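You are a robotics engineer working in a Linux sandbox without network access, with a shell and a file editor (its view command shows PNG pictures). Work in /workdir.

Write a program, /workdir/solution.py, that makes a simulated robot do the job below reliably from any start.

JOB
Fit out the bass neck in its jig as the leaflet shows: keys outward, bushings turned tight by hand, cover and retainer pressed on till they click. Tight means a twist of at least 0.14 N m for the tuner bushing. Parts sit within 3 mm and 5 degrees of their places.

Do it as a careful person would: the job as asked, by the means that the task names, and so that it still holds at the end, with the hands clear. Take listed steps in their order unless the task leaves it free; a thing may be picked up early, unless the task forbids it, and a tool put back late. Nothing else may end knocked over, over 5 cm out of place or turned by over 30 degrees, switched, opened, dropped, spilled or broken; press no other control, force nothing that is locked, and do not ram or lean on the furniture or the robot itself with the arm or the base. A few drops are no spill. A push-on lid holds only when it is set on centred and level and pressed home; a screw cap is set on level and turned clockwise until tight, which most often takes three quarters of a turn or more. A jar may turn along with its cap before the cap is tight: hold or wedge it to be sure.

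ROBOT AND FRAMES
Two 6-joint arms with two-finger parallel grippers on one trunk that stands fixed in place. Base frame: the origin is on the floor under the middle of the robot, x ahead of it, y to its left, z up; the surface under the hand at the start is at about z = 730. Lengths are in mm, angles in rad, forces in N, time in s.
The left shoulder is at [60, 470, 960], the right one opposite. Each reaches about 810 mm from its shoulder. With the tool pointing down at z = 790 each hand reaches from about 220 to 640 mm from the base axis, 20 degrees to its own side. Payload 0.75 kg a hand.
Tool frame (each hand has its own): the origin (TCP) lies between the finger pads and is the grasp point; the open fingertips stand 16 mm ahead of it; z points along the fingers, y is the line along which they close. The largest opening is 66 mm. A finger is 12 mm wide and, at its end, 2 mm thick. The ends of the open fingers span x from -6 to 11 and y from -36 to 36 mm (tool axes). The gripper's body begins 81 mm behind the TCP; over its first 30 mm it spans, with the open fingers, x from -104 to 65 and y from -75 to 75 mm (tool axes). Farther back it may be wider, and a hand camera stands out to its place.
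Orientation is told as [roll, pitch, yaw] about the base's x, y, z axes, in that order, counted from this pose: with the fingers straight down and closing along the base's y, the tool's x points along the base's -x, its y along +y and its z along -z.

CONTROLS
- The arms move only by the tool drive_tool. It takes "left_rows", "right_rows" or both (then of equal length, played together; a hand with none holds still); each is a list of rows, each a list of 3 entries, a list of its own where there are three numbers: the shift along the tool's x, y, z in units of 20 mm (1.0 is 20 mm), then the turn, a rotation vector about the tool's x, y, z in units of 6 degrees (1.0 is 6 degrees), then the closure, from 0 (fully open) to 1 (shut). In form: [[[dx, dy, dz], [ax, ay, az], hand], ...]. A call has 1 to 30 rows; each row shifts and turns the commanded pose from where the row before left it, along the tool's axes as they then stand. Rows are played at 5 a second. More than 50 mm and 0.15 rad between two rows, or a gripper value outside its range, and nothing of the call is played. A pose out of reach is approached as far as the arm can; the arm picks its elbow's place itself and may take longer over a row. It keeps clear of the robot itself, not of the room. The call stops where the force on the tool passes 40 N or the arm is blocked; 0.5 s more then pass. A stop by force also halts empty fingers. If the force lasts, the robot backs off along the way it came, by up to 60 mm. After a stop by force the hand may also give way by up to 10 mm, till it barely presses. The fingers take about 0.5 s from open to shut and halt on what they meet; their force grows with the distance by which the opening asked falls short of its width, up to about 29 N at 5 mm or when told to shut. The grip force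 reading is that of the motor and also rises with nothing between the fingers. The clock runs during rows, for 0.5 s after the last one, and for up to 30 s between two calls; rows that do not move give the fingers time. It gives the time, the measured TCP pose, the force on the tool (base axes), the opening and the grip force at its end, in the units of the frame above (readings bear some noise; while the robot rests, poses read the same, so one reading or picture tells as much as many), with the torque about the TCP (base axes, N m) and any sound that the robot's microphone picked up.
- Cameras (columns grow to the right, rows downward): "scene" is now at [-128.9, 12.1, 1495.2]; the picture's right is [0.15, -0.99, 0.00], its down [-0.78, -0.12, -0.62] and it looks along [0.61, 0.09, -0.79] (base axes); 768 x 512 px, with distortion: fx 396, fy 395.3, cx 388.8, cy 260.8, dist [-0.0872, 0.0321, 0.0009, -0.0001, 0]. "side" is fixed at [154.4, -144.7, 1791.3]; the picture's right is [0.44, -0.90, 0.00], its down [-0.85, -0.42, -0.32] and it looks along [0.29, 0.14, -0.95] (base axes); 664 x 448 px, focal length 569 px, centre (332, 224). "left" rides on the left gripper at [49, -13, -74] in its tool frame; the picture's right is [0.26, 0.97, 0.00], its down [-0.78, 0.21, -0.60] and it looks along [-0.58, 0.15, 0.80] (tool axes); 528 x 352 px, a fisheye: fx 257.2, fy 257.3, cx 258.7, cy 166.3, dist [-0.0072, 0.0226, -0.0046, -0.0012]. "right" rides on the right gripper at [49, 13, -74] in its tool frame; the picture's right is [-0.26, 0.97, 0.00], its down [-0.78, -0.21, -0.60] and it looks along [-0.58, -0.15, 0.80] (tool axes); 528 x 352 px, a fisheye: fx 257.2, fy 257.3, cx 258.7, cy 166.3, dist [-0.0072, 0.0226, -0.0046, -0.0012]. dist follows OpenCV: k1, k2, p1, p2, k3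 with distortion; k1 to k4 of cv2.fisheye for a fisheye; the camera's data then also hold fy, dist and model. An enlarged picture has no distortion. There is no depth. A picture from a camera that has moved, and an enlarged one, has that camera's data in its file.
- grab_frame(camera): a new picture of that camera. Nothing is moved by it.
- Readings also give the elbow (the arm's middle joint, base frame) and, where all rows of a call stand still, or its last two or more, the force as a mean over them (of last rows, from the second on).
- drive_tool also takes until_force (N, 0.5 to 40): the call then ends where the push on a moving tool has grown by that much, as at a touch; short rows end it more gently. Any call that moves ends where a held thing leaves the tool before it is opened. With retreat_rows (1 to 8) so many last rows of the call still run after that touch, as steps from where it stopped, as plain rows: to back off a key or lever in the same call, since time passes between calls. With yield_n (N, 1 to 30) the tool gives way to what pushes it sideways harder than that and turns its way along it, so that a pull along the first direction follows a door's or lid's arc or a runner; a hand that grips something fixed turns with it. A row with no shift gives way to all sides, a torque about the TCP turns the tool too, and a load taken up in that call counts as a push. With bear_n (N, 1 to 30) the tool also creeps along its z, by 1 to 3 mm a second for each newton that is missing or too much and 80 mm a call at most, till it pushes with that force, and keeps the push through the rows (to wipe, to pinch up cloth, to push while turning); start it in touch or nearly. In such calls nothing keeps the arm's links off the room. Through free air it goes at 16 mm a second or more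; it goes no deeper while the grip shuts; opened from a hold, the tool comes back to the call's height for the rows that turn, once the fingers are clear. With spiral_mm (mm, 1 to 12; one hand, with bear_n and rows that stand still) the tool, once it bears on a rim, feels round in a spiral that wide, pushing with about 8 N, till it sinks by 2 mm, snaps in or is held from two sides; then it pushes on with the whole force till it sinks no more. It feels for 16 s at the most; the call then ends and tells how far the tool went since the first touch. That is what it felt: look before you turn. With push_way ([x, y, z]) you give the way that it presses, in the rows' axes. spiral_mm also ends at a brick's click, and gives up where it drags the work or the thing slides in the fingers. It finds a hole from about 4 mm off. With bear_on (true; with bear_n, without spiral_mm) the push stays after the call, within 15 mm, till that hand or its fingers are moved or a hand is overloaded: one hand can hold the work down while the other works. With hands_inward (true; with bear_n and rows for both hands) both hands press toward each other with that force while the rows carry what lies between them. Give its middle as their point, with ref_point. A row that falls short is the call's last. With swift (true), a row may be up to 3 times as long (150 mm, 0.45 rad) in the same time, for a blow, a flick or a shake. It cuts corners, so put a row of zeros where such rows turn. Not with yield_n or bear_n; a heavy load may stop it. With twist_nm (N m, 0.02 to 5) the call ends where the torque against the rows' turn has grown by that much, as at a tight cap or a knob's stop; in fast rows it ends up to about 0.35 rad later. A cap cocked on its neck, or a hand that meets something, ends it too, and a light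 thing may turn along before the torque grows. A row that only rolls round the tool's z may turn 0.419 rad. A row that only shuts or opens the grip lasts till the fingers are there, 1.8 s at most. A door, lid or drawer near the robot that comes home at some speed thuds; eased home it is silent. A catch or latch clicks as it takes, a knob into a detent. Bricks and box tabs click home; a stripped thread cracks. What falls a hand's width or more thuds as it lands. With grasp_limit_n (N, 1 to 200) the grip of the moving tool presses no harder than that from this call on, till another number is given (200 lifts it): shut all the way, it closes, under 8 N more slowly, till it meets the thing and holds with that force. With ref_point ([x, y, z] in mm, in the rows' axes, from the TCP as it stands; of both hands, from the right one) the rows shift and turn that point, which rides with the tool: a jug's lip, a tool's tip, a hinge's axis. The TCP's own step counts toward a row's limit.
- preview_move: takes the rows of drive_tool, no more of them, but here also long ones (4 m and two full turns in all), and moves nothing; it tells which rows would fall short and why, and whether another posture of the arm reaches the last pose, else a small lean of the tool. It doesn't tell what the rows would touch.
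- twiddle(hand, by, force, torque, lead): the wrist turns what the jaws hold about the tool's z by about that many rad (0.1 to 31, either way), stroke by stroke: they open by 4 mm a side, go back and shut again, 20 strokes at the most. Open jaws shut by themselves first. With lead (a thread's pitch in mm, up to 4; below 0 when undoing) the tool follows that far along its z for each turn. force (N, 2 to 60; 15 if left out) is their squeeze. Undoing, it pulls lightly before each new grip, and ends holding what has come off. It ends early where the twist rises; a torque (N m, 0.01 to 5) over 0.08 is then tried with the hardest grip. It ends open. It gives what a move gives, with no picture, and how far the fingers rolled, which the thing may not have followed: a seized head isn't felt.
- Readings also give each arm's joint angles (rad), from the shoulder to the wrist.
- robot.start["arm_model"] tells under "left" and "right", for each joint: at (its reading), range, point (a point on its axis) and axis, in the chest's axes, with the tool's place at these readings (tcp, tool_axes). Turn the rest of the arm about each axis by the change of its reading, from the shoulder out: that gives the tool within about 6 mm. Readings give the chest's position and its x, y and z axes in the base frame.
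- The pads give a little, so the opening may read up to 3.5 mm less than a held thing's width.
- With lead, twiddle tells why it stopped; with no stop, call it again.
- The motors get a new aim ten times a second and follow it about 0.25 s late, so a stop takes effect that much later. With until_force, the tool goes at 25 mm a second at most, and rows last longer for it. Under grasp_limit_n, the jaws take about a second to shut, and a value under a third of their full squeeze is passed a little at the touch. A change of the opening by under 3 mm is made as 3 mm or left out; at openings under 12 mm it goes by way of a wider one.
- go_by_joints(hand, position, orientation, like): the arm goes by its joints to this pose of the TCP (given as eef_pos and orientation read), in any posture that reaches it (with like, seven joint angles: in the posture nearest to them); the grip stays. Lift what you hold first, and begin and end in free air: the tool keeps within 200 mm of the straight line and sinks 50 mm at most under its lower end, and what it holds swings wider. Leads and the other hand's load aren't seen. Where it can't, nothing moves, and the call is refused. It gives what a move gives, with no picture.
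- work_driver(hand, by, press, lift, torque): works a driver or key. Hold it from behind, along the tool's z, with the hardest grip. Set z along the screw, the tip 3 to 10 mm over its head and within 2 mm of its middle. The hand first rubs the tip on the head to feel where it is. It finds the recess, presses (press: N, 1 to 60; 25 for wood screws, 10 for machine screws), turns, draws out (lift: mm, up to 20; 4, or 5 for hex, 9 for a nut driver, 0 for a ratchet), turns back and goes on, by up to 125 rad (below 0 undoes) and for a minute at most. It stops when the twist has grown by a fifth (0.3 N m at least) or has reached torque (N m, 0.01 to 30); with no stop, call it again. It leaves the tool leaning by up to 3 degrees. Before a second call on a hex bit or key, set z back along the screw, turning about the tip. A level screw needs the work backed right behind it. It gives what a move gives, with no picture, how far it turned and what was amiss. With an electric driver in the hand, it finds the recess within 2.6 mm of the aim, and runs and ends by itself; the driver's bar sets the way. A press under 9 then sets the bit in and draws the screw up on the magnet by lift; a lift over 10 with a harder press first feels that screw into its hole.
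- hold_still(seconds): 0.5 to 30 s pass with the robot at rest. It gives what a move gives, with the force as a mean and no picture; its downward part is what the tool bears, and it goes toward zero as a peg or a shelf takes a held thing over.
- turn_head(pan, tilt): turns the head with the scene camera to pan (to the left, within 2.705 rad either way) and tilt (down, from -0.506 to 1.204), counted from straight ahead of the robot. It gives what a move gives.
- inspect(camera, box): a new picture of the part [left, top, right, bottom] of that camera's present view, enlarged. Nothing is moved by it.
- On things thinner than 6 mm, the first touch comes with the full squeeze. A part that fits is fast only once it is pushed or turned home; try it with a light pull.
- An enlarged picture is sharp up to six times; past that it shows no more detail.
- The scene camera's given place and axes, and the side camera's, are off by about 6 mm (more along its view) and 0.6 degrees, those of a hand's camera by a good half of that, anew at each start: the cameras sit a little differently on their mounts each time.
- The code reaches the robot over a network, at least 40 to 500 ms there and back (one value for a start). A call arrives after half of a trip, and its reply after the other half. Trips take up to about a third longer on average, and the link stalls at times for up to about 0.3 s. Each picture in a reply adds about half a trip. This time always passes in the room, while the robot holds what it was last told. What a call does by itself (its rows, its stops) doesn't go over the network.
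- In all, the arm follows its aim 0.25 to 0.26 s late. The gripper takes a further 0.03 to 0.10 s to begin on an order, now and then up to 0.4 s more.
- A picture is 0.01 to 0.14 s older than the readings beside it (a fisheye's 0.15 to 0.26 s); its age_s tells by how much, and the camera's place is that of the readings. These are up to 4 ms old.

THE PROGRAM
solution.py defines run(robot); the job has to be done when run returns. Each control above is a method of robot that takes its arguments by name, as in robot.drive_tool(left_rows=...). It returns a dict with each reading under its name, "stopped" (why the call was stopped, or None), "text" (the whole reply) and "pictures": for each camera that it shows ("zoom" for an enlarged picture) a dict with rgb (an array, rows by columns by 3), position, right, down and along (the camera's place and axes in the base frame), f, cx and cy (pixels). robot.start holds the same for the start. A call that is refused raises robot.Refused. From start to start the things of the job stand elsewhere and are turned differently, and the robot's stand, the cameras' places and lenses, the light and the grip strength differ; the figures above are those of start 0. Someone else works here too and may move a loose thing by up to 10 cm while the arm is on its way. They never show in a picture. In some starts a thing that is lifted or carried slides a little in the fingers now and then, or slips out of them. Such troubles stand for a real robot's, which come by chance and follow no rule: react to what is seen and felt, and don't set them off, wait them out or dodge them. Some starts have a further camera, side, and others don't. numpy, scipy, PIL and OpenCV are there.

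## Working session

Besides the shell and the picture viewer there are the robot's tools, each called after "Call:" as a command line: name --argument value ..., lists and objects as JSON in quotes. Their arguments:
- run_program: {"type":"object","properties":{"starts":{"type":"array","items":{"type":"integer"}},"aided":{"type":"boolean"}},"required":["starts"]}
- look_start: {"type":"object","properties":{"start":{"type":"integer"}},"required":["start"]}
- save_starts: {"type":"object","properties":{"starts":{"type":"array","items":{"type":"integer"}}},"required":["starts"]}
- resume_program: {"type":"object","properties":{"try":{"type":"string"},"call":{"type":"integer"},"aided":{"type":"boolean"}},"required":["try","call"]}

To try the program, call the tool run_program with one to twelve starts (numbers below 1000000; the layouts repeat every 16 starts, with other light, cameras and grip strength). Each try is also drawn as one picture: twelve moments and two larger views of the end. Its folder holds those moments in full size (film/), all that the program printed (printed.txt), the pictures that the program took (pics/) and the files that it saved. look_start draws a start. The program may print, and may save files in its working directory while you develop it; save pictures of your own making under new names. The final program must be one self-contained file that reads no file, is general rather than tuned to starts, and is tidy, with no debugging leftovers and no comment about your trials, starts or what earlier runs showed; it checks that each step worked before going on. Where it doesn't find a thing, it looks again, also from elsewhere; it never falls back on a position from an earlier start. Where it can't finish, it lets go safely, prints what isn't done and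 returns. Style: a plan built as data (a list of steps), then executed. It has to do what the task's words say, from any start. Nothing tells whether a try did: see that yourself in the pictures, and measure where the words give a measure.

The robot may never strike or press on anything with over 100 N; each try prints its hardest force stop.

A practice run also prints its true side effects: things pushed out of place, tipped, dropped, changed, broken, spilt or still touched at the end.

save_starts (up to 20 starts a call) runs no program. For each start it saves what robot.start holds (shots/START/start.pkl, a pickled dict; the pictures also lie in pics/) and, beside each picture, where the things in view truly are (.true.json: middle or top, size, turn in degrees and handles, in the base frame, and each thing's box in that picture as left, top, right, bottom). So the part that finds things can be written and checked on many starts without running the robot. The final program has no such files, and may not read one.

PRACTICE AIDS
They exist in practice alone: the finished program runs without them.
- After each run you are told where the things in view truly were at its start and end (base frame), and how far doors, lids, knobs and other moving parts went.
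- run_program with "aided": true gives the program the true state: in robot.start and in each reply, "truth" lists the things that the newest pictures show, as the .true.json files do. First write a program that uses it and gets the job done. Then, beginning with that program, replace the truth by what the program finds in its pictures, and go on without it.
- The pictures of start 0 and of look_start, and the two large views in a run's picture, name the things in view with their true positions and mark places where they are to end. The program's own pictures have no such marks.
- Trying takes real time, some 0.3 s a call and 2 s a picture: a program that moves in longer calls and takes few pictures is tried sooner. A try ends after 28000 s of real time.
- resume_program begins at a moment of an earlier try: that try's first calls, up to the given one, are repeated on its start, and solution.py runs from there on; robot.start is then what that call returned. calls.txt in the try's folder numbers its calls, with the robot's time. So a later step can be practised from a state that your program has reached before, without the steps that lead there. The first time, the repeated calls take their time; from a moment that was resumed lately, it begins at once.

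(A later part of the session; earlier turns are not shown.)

```bash
cd /workdir; ls -R runs/003_start0; head -c 1500 runs/003_start0/printed.txt; cat runs/003_start0/calls.txt; cat runs/003_start0/pics/*zoom.json | head -3
```

```text
runs/003_start0:
calls.txt
film
film.png
pics
printed.txt
solution.py

runs/003_start0/film:
00_0s.png
01_0s.png
02_5s.png
03_5s.png
04_5s.png
05_11s.png
06_11s.png
07_16s.png
08_16s.png
09_16s.png
10_18s.png
11_18s.png

runs/003_start0/pics:
000_left.json
000_left.png
000_right.json
000_right.png
000_scene.json
000_scene.png
000_side.json
000_side.png
003_scene.json
003_scene.png
004_side.json
004_side.png
005_zoom.json
005_zoom.png
006_zoom.json
006_zoom.png
007_zoom.json
007_zoom.png
008_zoom.json
008_zoom.png
009_zoom.json
009_zoom.png
010_zoom.json
010_zoom.png
011_zoom.json
011_zoom.png
012_zoom.json
012_zoom.png
014_zoom.json
014_zoom.png
015_zoom.json
015_zoom.png
016_zoom.json
016_zoom.png
017_zoom.json
017_zoom.png
018_zoom.json
018_zoom.png
019_zoom.json
019_zoom.png
020_zoom.json
020_zoom.png
021_zoom.json
021_zoom.png
022_zoom.json
022_zoom.png
024_zoom.json
024_zoom.png
025_zoom.json
025_zoom.png
026_zoom.json
026_zoom.png
['stopped', 'text', 't', 'left_eef_pos', 'left_orientation', 'left_ft_force', 'left_moment', 'left_gripper_width', 'left_finger_force', 'left_joint angles', 'left_elbow', 'right_eef_pos', 'right_orientation', 'right_ft_force', 'right_moment', 'right_gripper_width', 'right_finger_force', 'right_joint angles', 'right_elbow', 'chest position', 'chest axes', 'head pan, tilt', 'truth', 'pictures', 'arm_model']
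['Refused', '__class__', '__delattr__', '__dict__', '__dir__', '__doc__', '__eq__', '__firstlineno__', '__format__', '__ge__', '__getattr__', '__getattribute__', '__getstate__', '__gt__', '__hash__', '__init__', '__init_subclass__', '__le__', '__lt__', '__module__', '__ne__', '__new__', '__reduce__', '__reduce_ex__', '__repr__', '__setattr__', '__sizeof__', '__static_attributes__', '__str__', '__subclasshook__', '__weakref__', '_answer', '_n', 'start']
{'name': 'bass neck', 'centre': [394.0, 95.0, 753.0], 'size': [659.0, 84.0, 26.0], 'yaw': -90.0, 'tilt': 0, 'foot_top_z': [740.0, 766.0]}
{'name': 'bass tuner', 'centre': [655.0, 357.0, 766.0], 'size': [39.0, 69.0, 52.0], 'yaw': 12.0, 'tilt': 0, 'foot_top_z': [740.0, 791.0]}
{'name': 'tuner washer', 'centre': [466.0, 325.0, 749.0], 'size': [21.0, 21.0, 2.0], 'yaw': -90.0, 'tilt': 0, 'foot_top_z': [748.0, 750.0]}
{'name': 'bass tuner', 'centre': [715.0, 378.0, 766.0], 'size': [39.0, 69.0, 52.0], 'yaw': 179.0, 'tilt': 0, 'foot_top_z': [740.0, 791.0]}
{'name': 'tuner washer', 'centre': [466.0, 269.0, 749.0], 'size': [21.0, 21.0, 1 2.1 s go_by_joints
2 4.8 s go_by_joints
3 5.2 s grab_frame
4 5.8 s grab_frame
5 6.4 s inspect
6 7.0 s inspect
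7 7.6 s inspect
8 8.2 s inspect
9 8.8 s inspect
10 9.4 s inspect
11 10.0 s inspect
12 10.6 s inspect
13 11.2 s inspect
14 11.8 s inspect
15 12.4 s inspect
16 13.1 s inspect
17 13.7 s inspect
18 14.2 s inspect
19 14.8 s inspect
20 15.4 s inspect
21 16.0 s inspect
22 16.7 s inspect
23 17.3 s inspect
24 17.9 s inspect
{"position": [-128.9, 12.1, 1495.2], "right": [0.1527, -0.9883, 0.0], "down": [-0.776, -0.1199, -0.6192], "along": [0.6119, 0.0945, -0.7852], "f": 1418.5, "cx": -30.0, "cy": 694.6, "age_s": 0.024}{"position": [-128.9, 12.1, 1495.2], "right": [0.1527, -0.9883, 0.0], "down": [-0.776, -0.1199, -0.6192], "along": [0.6119, 0.0945, -0.7852], "f": 2951.0, "cx": -120.6, "cy": 1345.2, "age_s": 0.046}{"position": [-128.9, 12.1, 1495.2], "right": [0.1527, -0.9883, 0.0], "down": [-0.776, -0.1199, -0.6192], "along": [0.6119, 0.0945, -0.7852], "f": 2860.9, "cx": -777.0, "cy": 1248.1, "age_s": 0.032}{"position": [-128.9, 12.1, 1495.2], "right": [0.1527, -0.9883, 0.0], "down": [-0.776, -0.1199, -0.6192], "along": [0.6119, 0.0945, -0.7852], "f": 2986.5, "cx": -84.7, "cy": 1007.7, "age_s": 0.021}{"position": [-128.9, 12.1, 1495.2], "right": [0.1527, -0.9883, 0.0], "down": [-0.776, -0.1199, -0.6192], "along": [0.6119, 0.0945, -0.7852], "f": 2891.9, "cx": -745.1, "cy": 917.0, "age_s": 0.017}{"position": [-128.9, 12.1, 1495.2], "right": [0.1527, -0.9883, 0.0], "down": [-0.776, -0.1199, -0.6192], "along": [0.6119, 0.0945, -0.7852], "f": 1405.5, "cx": -111.0, "cy": 222.6, "age_s": 0.04}{"position": [-128.9, 12.1, 1495.2], "right": [0.1527, -0.9883, 0.0], "down": [-0.776, -0.1199, -0.6192], "along": [0.6119, 0.0945, -0.7852], "f": 1657.3, "cx": 613.7, "cy": 473.0, "age_s": 0.026}{"position": [-128.9, 12.1, 1495.2], "right": [0.1527, -0.9883, 0.0], "down": [-0.776, -0.1199, -0.6192],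 "along": [0.6119, 0.0945, -0.7852], "f": 2968.6, "cx": -460.0, "cy": 396.1, "age_s": 0.048}{"position": [-128.9, 12.1, 1495.2], "right": [0.1527, -0.9883, 0.0], "down": [-0.776, -0.1199, -0.6192], "along": [0.6119, 0.0945, -0.7852], "f": 2620.1, "cx": -842.7, "cy": 6.3, "age_s": 0.021}{"position": [-128.9, 12.1, 1495.2], "right": [0.1527, -0.9883, 0.0], "down": [-0.776, -0.1199, -0.6192], "along": [0.6119, 0.0945, -0.7852], "f": 2626.0, "cx": -775.2, "cy": 416.0, "age_s": 0.033}{"position": [-128.9, 12.1, 1495.2], "right": [0.1527, -0.9883, 0.0], "down": [-0.776, -0.1199, -0.6192], "along": [0.6119, 0.0945, -0.7852], "f": 2487.7, "cx": -196.1, "cy": 37.9, "age_s": 0.022}{"position": [154.4, -144.7, 1791.3], "right": [0.4424, -0.8968, 0.0], "down": [-0.8488, -0.4187, -0.323], "along": [0.2897, 0.1429, -0.9464], "f": 1158.7, "cx": 25.5, "cy": 456.1, "age_s": 0.034}{"position": [154.4, -144.7, 1791.3], "right": [0.4424, -0.8968, 0.0], "down": [-0.8488, -0.4187, -0.323], "along": [0.2897, 0.1429, -0.9464], "f": 2832.3, "cx": -106.0, "cy": 1065.2, "age_s": 0.024}{"position": [154.4, -144.7, 1791.3], "right": [0.4424, -0.8968, 0.0], "down": [-0.8488, -0.4187, -0.323], "along": [0.2897, 0.1429, -0.9464], "f": 2518.7, "cx": -610.9, "cy": 817.2, "age_s": 0.013}{"position": [154.4, -144.7, 1791.3], "right": [0.4424, -0.8968, 0.0], "down": [-0.8488, -0.4187, -0.323], "along": [0.2897, 0.1429, -0.9464], "f": 2832.3, "cx": -31.4, "cy": 716.8, "age_s": 0.015}{"position": [154.4, -144.7, 1791.3], "right": [0.4424, -0.8968, 0.0], "down": [-0.8488, -0.4187, -0.323], "along": [0.2897, 0.1429, -0.9464], "f": 2549.0, "cx": -465.4, "cy": 465.9, "age_s": 0.045}{"position": [154.4, -144.7, 1791.3], "right": [0.4424, -0.8968, 0.0], "down": [-0.8488, -0.4187, -0.323], "along": [0.2897, 0.1429,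 -0.9464], "f": 2549.0, "cx": -151.8, "cy": 197.1, "age_s": 0.024}{"position": [154.4, -144.7, 1791.3], "right": [0.4424, -0.8968, 0.0], "down": [-0.8488, -0.4187, -0.323], "along": [0.2897, 0.1429, -0.9464], "f": 3186.3, "cx": -608.8, "cy": -425.6, "age_s": 0.03}{"position": [154.4, -144.7, 1791.3], "right": [0.4424, -0.8968, 0.0], "down": [-0.8488, -0.4187, -0.323], "along": [0.2897, 0.1429, -0.9464], "f": 2317.3, "cx": 564.1, "cy": 790.1, "age_s": 0.026}{"position": [154.4, -144.7, 1791.3], "right": [0.4424, -0.8968, 0.0], "down": [-0.8488, -0.4187, -0.323], "along": [0.2897, 0.1429, -0.9464], "f": 2317.3, "cx": -433.7, "cy": 138.5, "age_s": 0.035}
```

View /workdir/runs/003_start0/pics/005_zoom.png

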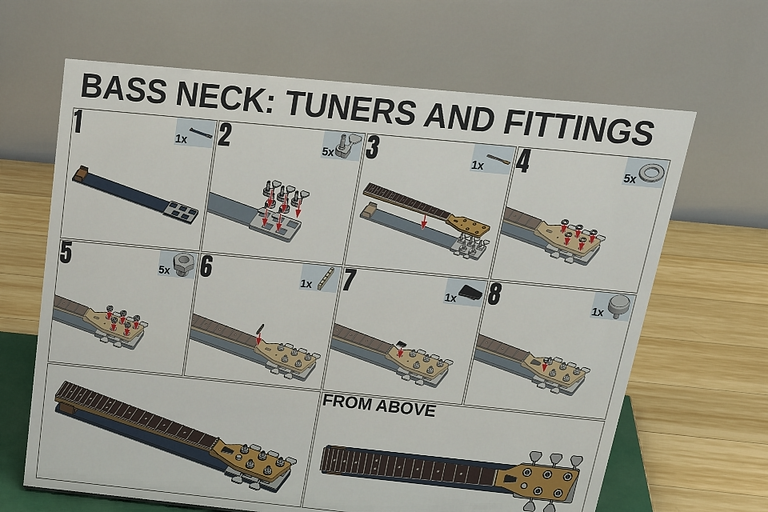

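View /workdir/runs/003_start0/pics/006_zoom.png

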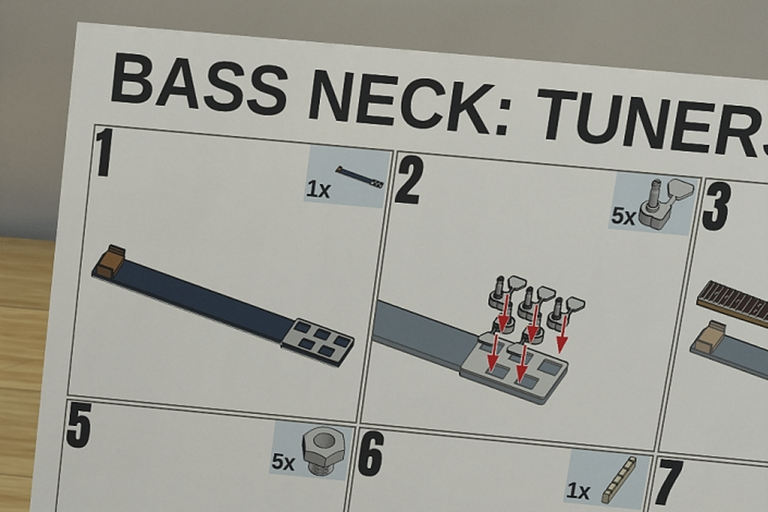

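View /workdir/runs/003_start0/pics/007_zoom.png

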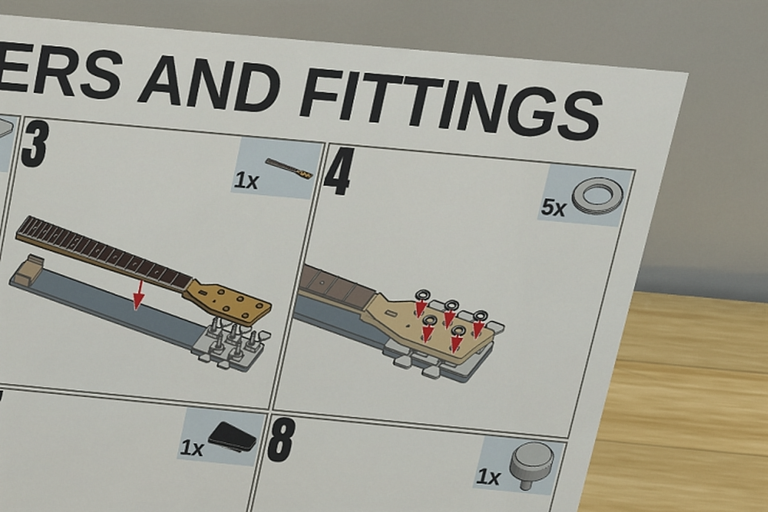

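View /workdir/runs/003_start0/pics/008_zoom.png

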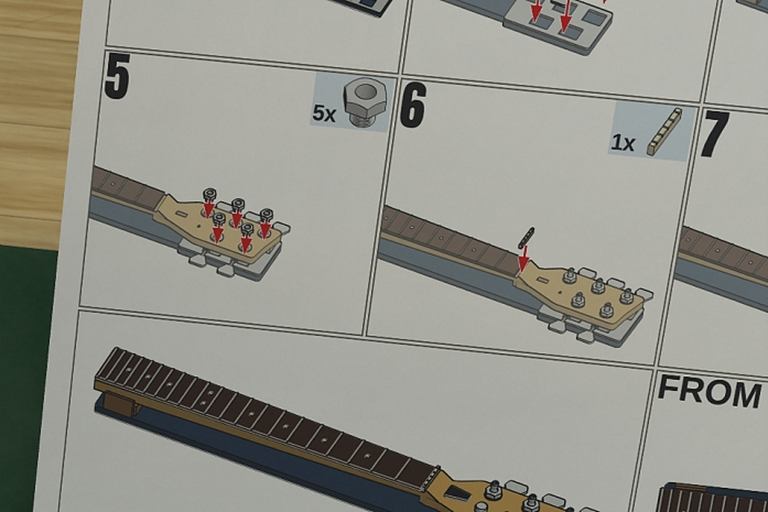

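View /workdir/runs/003_start0/pics/009_zoom.png

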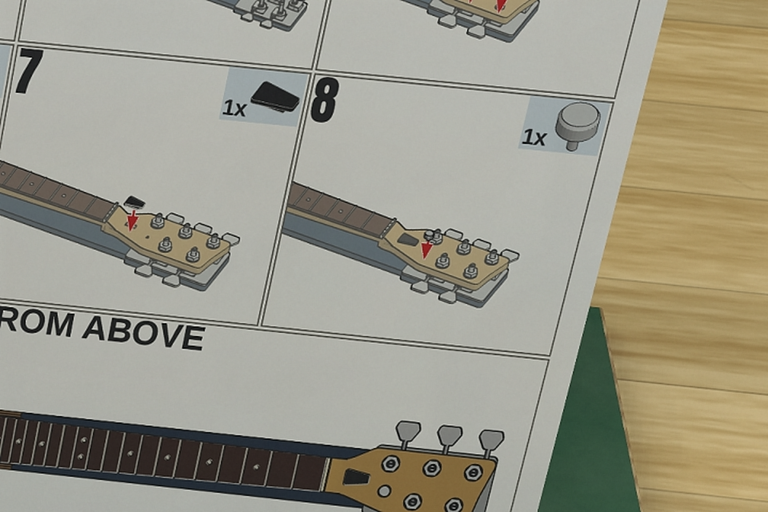

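View /workdir/runs/003_start0/pics/010_zoom.png

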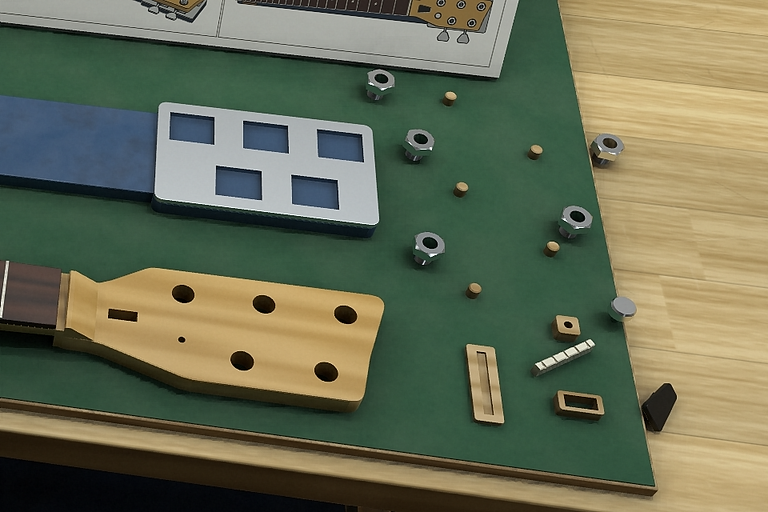

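View /workdir/runs/003_start0/pics/011_zoom.png

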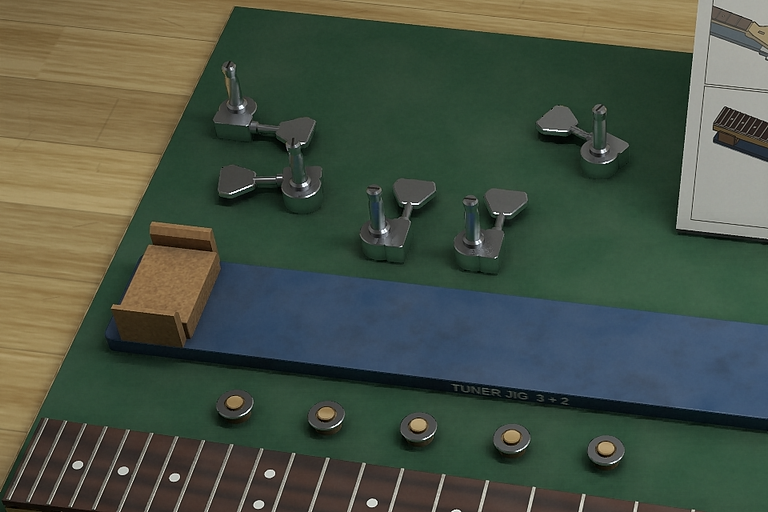

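View /workdir/runs/003_start0/pics/014_zoom.png

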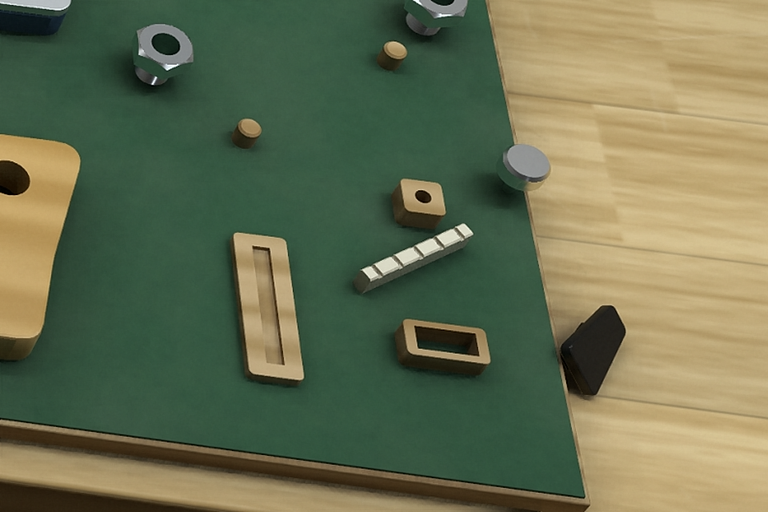

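View /workdir/runs/003_start0/pics/016_zoom.png

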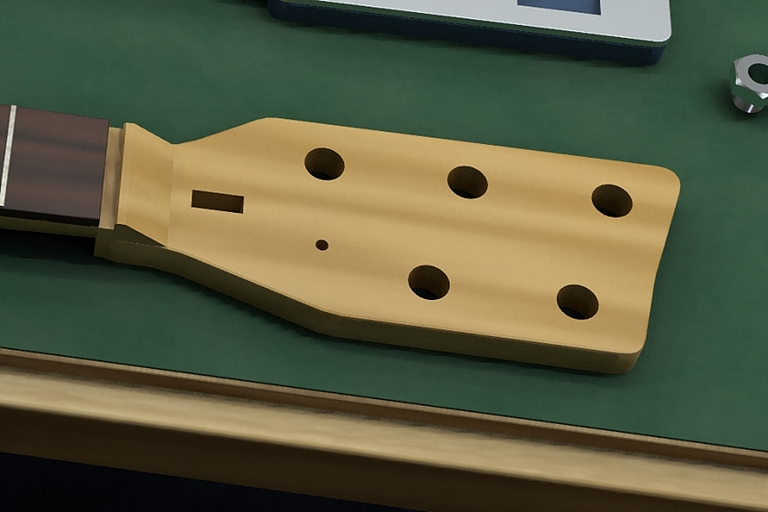

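View /workdir/runs/003_start0/pics/021_zoom.png

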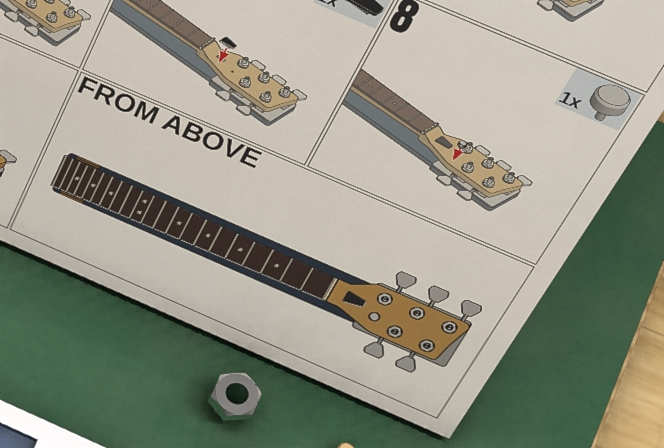

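View /workdir/runs/003_start0/pics/025_zoom.png

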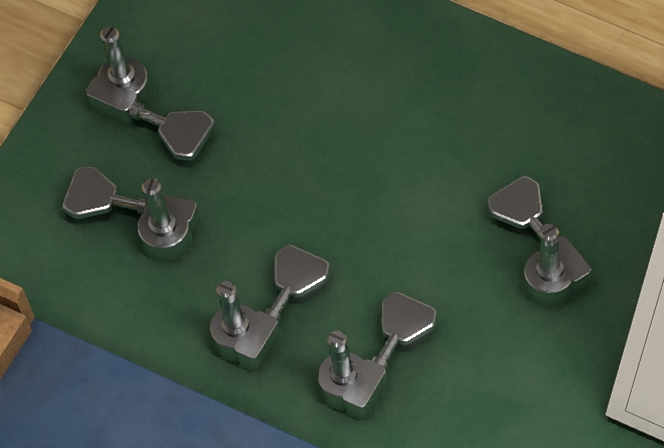

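View /workdir/runs/003_start0/film.png

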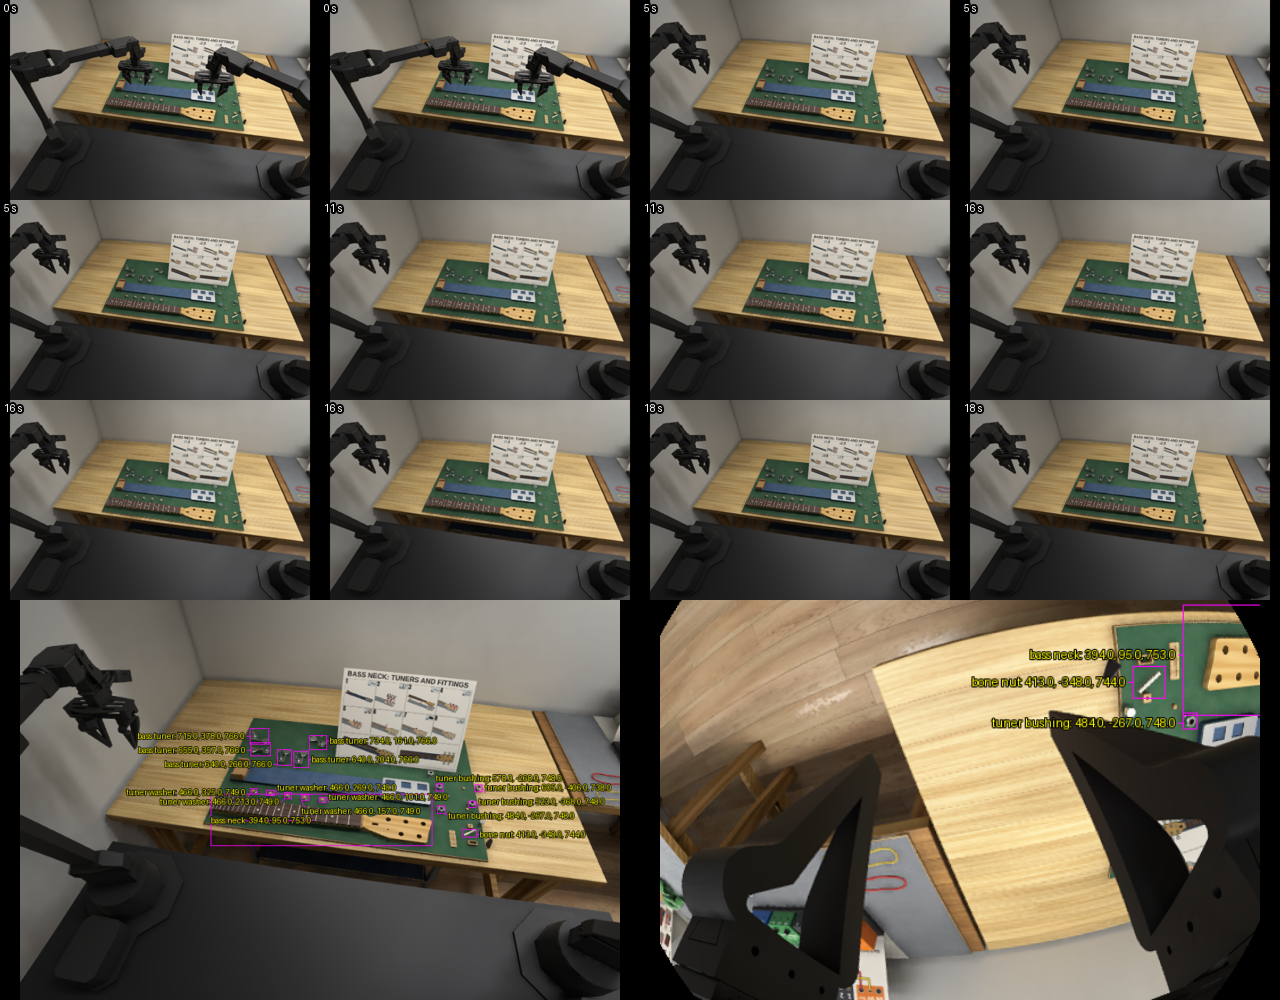

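```bash
cd /workdir; python3 -c "
import json,pickle,glob
for s in range(16):
    d=pickle.load(open(f'shots/{s}/start.pkl','rb'))
    seen={}
    for f in glob.glob(f'shots/{s}/pics/*.true.json'):
        for t in json.load(open(f))['things']:
            seen[(t['name'],tuple(t['centre']))]=t
    print('start',s,list(d['pictures']),d['pictures']['scene']['position'],d['head pan, tilt'],d['pictures']['scene']['f'], d['left_eef_pos'], d['right_eef_pos'], d['pictures']['left']['f'])
    names=sorted(set(k[0] for k in seen))
    for n in names:
        print('   ',n,[ (*map(int,t['centre']),int(t['yaw'])) + ((t['tilt'],) if t['tilt'] else ()) for k,t in seen.items() if k[0]==n])
"
python3 -c "
from PIL import Image
W=Image.new('RGB',(4*500,4*300))
for s in range(16):
    im=Image.open(f'/workdir/shots/{s}/pics/000_scene.png').crop((134,60,634,360))
    W.paste(im,((s%4)*500,(s//4)*300))
W.save('/tmp/all.png')
"
```

```text
start 0 ['scene', 'right', 'left', 'side'] [-128.9   12.1 1495.2] [0.154, 0.902] 396.0 [369.4, 195.8, 985.7] [329.5, -129.5, 1001.3] 257.2
    bass neck [(394, 95, 753, -90)]
    bass tuner [(655, 357, 766, 12), (715, 378, 766, 179), (640, 266, 766, -90), (640, 204, 766, -90), (734, 161, 766, -28)]
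    bone nut [(413, -348, 744, -146)]
    tuner bushing [(484, -267, 748, 60), (523, -368, 748, -17), (578, -268, 748, 41), (605, -406, 738, -160)]
    tuner washer [(466, 325, 749, -90), (466, 269, 749, -90), (466, 213, 749, -90), (466, 157, 749, -90), (466, 101, 749, -90)]
start 1 ['scene', 'right', 'left', 'side'] [-135.4   -3.8 1486.7] [-0.054, 1.018] 328.8 [343.7, 86.2, 1003.6] [425.7, -336.1, 1064.6] 257.2
    bass neck [(294, -5, 753, -90)]
    bass tuner [(574, 339, 766, -36), (596, 223, 766, -116), (621, 137, 766, -9), (540, 104, 766, -90), (634, 60, 766, -80)]
    bone nut [(302, -416, 744, 88)]
    tuner bushing [(370, -412, 748, 178), (390, -492, 748, -4), (445, -384, 748, 170), (465, -479, 748, -123)]
    tuner washer [(366, 225, 749, -90), (366, 169, 749, -90), (366, 113, 749, -90), (366, 57, 749, -90), (366, 1, 749, -90)]
start 2 ['scene', 'right', 'left', 'side'] [-142.6  -21.5 1482.9] [-0.321, 1.07] 348.8 [288.7, 28.7, 1057.9] [327.4, -260.8, 1074.9] 257.2
    bass neck [(294, -5, 753, -90)]
    bass tuner [(555, 316, 766, 117), (540, 228, 766, -90), (540, 166, 766, -90), (612, 147, 766, 3), (550, 71, 766, -91)]
    bone nut [(386, -421, 744, -161)]
    tuner bushing [(349, -410, 748, 87), (379, -485, 748, 176), (423, -400, 748, 93), (479, -460, 748, 45)]
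    tuner washer [(366, 225, 749, -90), (366, 169, 749, -90), (366, 113, 749, -90), (366, 57, 749, -90), (366, 1, 749, -90)]
start 3 ['scene', 'right', 'left', 'side'] [-131.     5.4 1491.7] [0.07, 0.949] 322.0 [332.2, 253.5, 1057.3] [283.8, -60.9, 1044.6] 257.2
    bass neck [(294, 145, 753, -90)]
    bass tuner [(530, 496, 768, 172, 27), (540, 378, 766, -90), (615, 473, 766, 24), (540, 254, 766, -90), (620, 291, 766, 9)]
    bone nut [(376, -229, 744, -114)]
    tuner bushing [(364, -181, 748, -142), (434, -342, 748, -132), (453, -273, 748, -109), (481, -330, 748, 78)]
    tuner washer [(366, 375, 749, -90), (366, 319, 749, -90), (366, 263, 749, -90), (366, 207, 749, -90), (366, 151, 749, -90)]
start 4 ['scene', 'right', 'left', 'side'] [-120.   -10.4 1508.8] [-0.119, 0.74] 379.2 [267.5, 111.7, 1066.7] [260.9, -126.5, 1083.4] 257.2
    bass neck [(444, 95, 753, -90)]
    bass tuner [(690, 390, 766, -90), (690, 328, 766, -90), (690, 266, 766, -90), (708, 141, 766, 133), (775, 313, 766, -152)]
    bone nut [(412, -385, 744, 50)]
    tuner bushing [(552, -262, 748, 85), (575, -360, 748, 145), (597, -297, 748, -90), (639, -313, 748, 105)]
    tuner washer [(516, 325, 749, -90), (516, 269, 749, -90), (516, 213, 749, -90), (516, 157, 749, -90), (516, 101, 749, -90)]
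start 5 ['scene', 'right', 'left', 'side'] [-123.8  -24.2 1507.1] [-0.283, 0.761] 334.7 [339.3, 102.0, 1046.0] [261.6, -126.0, 1073.1] 257.2
    bass neck [(344, 45, 753, -90)]
    bass tuner [(626, 381, 766, 45), (590, 278, 766, -90), (590, 216, 766, -90), (590, 154, 766, -90), (590, 92, 766, -90)]
    bone nut [(358, -315, 744, 92)]
    tuner bushing [(405, -327, 748, -4), (453, -403, 748, -90), (504, -376, 748, 120), (541, -403, 748, -90)]
    tuner washer [(416, 275, 749, -90), (416, 219, 749, -90), (416, 163, 749, -90), (416, 107, 749, -90), (416, 51, 749, -90)]
start 6 ['scene', 'right', 'left', 'side'] [-128.7   -5.9 1494.5] [-0.075, 0.911] 377.9 [374.5, 187.2, 1012.1] [284.9, -53.3, 1058.4] 257.2
    bass neck [(344, 145, 753, -90)]
    bass tuner [(662, 459, 766, -70), (590, 378, 766, -90), (690, 297, 766, -140), (590, 254, 766, -90), (590, 192, 766, -90)]
    bone nut [(582, -143, 744, 19)]
    tuner bushing [(409, -247, 748, -90), (458, -341, 748, 127), (497, -247, 748, -90), (520, -351, 738, 88)]
    tuner washer [(416, 375, 749, -90), (416, 319, 749, -90), (416, 263, 749, -90), (416, 207, 749, -90), (416, 151, 749, -90)]
start 7 ['scene', 'right', 'left', 'side'] [-118.2  -12.1 1512.9] [-0.134, 0.695] 316.9 [339.4, 102.2, 1009.0] [306.7, -177.8, 1063.9] 257.2
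    bass neck [(394, 46, 753, -90)]
    bass tuner [(634, 376, 766, 178), (640, 278, 766, -90), (640, 216, 766, -90), (740, 193, 766, -58), (640, 92, 766, -90)]
    bone nut [(595, -348, 744, -35)]
    tuner bushing [(438, -354, 748, -122), (472, -453, 738, 162), (552, -366, 748, -104), (579, -496, 738, -15, 70)]
    tuner washer [(466, 275, 749, -90), (466, 219, 749, -90), (466, 163, 749, -90), (466, 107, 749, -90), (466, 51, 749, -90)]
start 8 ['scene', 'right', 'left', 'side'] [-124.6   16.1 1502.5] [0.194, 0.813] 398.0 [401.2, 358.6, 1064.5] [352.2, -30.4, 977.0] 257.2
    bass neck [(344, 195, 753, -90)]
    bass tuner [(642, 551, 764, -123, 32), (590, 428, 766, -90), (647, 375, 766, 88), (590, 304, 766, -90), (677, 234, 766, -79)]
    bone nut [(354, -303, 734, 92)]
    tuner bushing [(404, -165, 748, -136), (418, -329, 738, 15, 180), (478, -189, 748, 52), (514, -265, 748, 176)]
    tuner washer [(416, 425, 749, -90), (416, 369, 749, -90), (416, 313, 749, -90), (416, 257, 749, -90), (416, 201, 749, -90)]
start 9 ['scene', 'right', 'left', 'side'] [-128.6   -9.2 1495.2] [-0.117, 0.904] 313.6 [286.7, 45.6, 1054.2] [437.7, -356.5, 978.6] 257.2
    bass neck [(345, -5, 753, -90)]
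    bass tuner [(600, 232, 766, -49), (619, 370, 759, 54, 19), (588, 29, 766, -78), (662, 133, 766, 111), (681, 50, 766, -108)]
    bone nut [(271, -372, 734, 1)]
    tuner bushing [(417, -377, 748, -96), (461, -446, 748, -81), (519, -399, 748, 166), (541, -453, 748, -90)]
    tuner washer [(417, 225, 749, -90), (417, 169, 749, -90), (417, 113, 749, -90), (417, 57, 749, -90), (417, 1, 749, -90)]
start 10 ['scene', 'right', 'left', 'side'] [-138.6   -5.6 1483.5] [-0.082, 1.061] 405.4 [322.6, 145.8, 999.1] [317.7, -156.2, 1060.6] 257.2
    bass neck [(294, 95, 753, -90)]
    bass tuner [(546, 362, 766, 173), (622, 368, 766, 3), (540, 266, 766, -90), (540, 204, 766, -90), (626, 178, 766, 173)]
    bone nut [(366, -164, 744, 14)]
    tuner bushing [(385, -323, 748, -72), (415, -405, 738, 21), (445, -332, 748, -158), (485, -402, 738, -1)]
    tuner washer [(366, 325, 749, -90), (366, 269, 749, -90), (366, 213, 749, -90), (366, 157, 749, -90), (366, 101, 749, -90)]
start 11 ['scene', 'right', 'left', 'side'] [-129.2    8.1 1494.2] [0.103, 0.916] 406.5 [354.1, 223.7, 1052.5] [347.3, -67.4, 985.0] 257.2
    bass neck [(294, 145, 753, -90)]
    bass tuner [(557, 470, 766, -3), (540, 378, 766, -90), (635, 376, 766, -38), (540, 254, 766, -90), (628, 269, 766, -66)]
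    bone nut [(236, -287, 744, -123)]
    tuner bushing [(335, -232, 748, 17), (403, -303, 748, -90), (447, -247, 748, -90), (500, -297, 748, -36)]
    tuner washer [(366, 375, 749, -90), (366, 319, 749, -90), (366, 263, 749, -90), (366, 207, 749, -90), (366, 151, 749, -90)]
start 12 ['scene', 'right', 'left', 'side'] [-135.     4.4 1487.2] [0.061, 1.011] 314.7 [332.5, 121.4, 994.8] [328.9, -131.9, 1017.1] 257.2
    bass neck [(444, 45, 753, -90)]
    bass tuner [(739, 383, 766, -2), (778, 257, 766, -18), (688, 261, 766, 157), (690, 154, 766, -90), (690, 92, 766, -90)]
    bone nut [(421, -376, 744, 90)]
    tuner bushing [(475, -333, 748, 141), (581, -410, 748, -86), (597, -347, 748, -90), (641, -403, 748, -90)]
    tuner washer [(516, 275, 749, -90), (516, 219, 749, -90), (516, 163, 749, -90), (516, 107, 749, -90), (516, 51, 749, -90)]
start 13 ['scene', 'right', 'left', 'side'] [-129.    13.2 1495.3] [0.168, 0.902] 421.6 [394.3, 260.1, 1027.5] [347.7, -65.9, 976.8] 257.2
    bass neck [(344, 145, 753, -90)]
    bass tuner [(690, 411, 766, -48), (590, 378, 766, -90), (651, 521, 759, 17, 17), (644, 296, 766, -157), (605, 205, 766, -13)]
    bone nut [(288, -266, 744, -7)]
    tuner bushing [(430, -229, 748, 116), (453, -303, 748, -90), (502, -228, 748, -10), (517, -286, 748, -118)]
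    tuner washer [(416, 375, 749, -90), (416, 319, 749, -90), (416, 263, 749, -90), (416, 207, 749, -90), (416, 151, 749, -90)]
start 14 ['scene', 'right', 'left', 'side'] [-127.1   10.2 1497.3] [0.127, 0.878] 376.0 [387.8, 309.7, 1022.5] [287.0, -42.5, 1076.3] 257.2
    bass neck [(344, 195, 753, -90)]
    bass tuner [(590, 490, 766, -90), (590, 428, 766, -90), (679, 437, 766, -130), (675, 343, 766, -57), (590, 242, 766, -90)]
    bone nut [(271, -191, 734, 169)]
    tuner bushing [(388, -209, 748, -43), (446, -291, 748, -173), (497, -197, 748, -90), (543, -304, 738, -105)]
    tuner washer [(416, 425, 749, -90), (416, 369, 749, -90), (416, 313, 749, -90), (416, 257, 749, -90), (416, 201, 749, -90)]
start 15 ['scene', 'right', 'left', 'side'] [-128.    22.5 1499.6] [0.278, 0.85] 358.6 [341.9, 241.7, 1071.0] [284.3, -59.5, 1058.8] 257.2
    bass neck [(294, 195, 753, -90)]
    bass tuner [(536, 504, 766, 36), (540, 428, 766, -90), (582, 314, 766, 87), (630, 463, 766, -113), (582, 241, 766, -26)]
    bone nut [(245, -202, 744, 52)]
    tuner bushing [(378, -171, 748, -4), (408, -233, 748, -111), (447, -197, 748, -90), (462, -290, 748, 164)]
    tuner washer [(366, 425, 749, -90), (366, 369, 749, -90), (366, 313, 749, -90), (366, 257, 749, -90), (366, 201, 749, -90)]
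```

View /tmp/all.png

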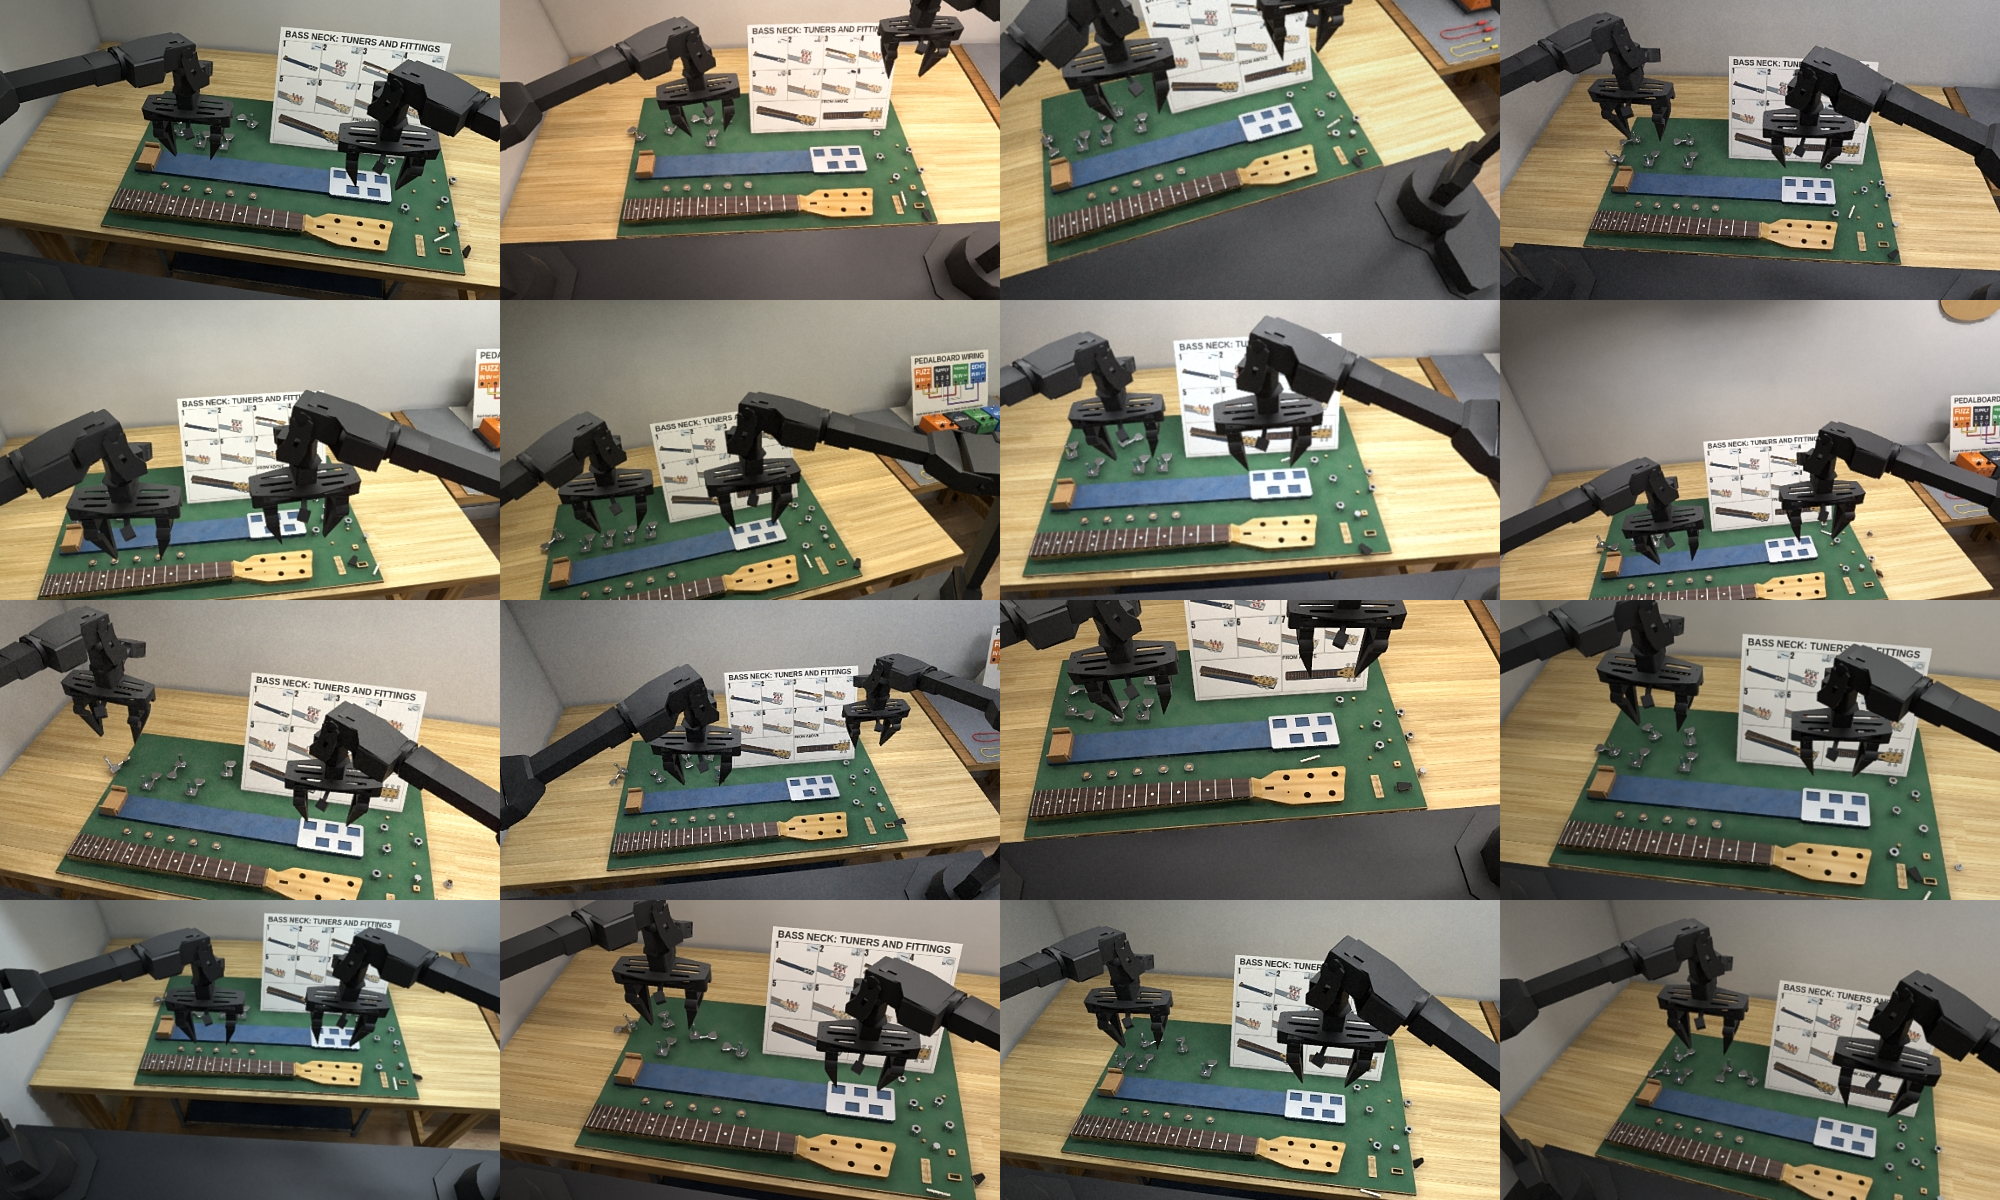

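```bash
cd /workdir; cat > solution.py <<'EOF'
import numpy as np, cv2
def proj(p, P):
    d=np.array(P)-p['position']
    c=np.array([d@p['right'],d@p['down'],d@p['along']])
    K=np.array([[p['f'],0,p['cx']],[0,p['fy'],p['cy']],[0,0,1]])
    return cv2.projectPoints(c[None],np.zeros(3),np.zeros(3),K,p['dist'])[0][0,0]
def run(robot):
    s = robot.start
    n=[t for t in s['truth'] if t['name']=='bass neck'][0]['centre']
    n=np.array([n[0],n[1],740.])
    r = robot.go_by_joints(hand='left', position=[260, 640, 1050], orientation=[0,0,0])
    r = robot.go_by_joints(hand='right', position=[260, -680, 1050], orientation=[0,0,0])
    r = robot.turn_head(pan=float(np.arctan2(n[1]-50,n[0]+250)), tilt=0.9)
    p = robot.grab_frame(camera='scene')['pictures']['scene']
    for c,h in (((0,-440,0),(110,130)),((170,-440,0),(110,130)),((290,160,0),(110,250))):
        pts=np.array([proj(p,n+c+np.array([a*h[0],b*h[1],0])) for a in(-1,1) for b in (-1,1)])
        robot.inspect(camera='scene', box=[int(x) for x in (*pts.min(0),*pts.max(0))])
EOF
```

```text
(no output)
```

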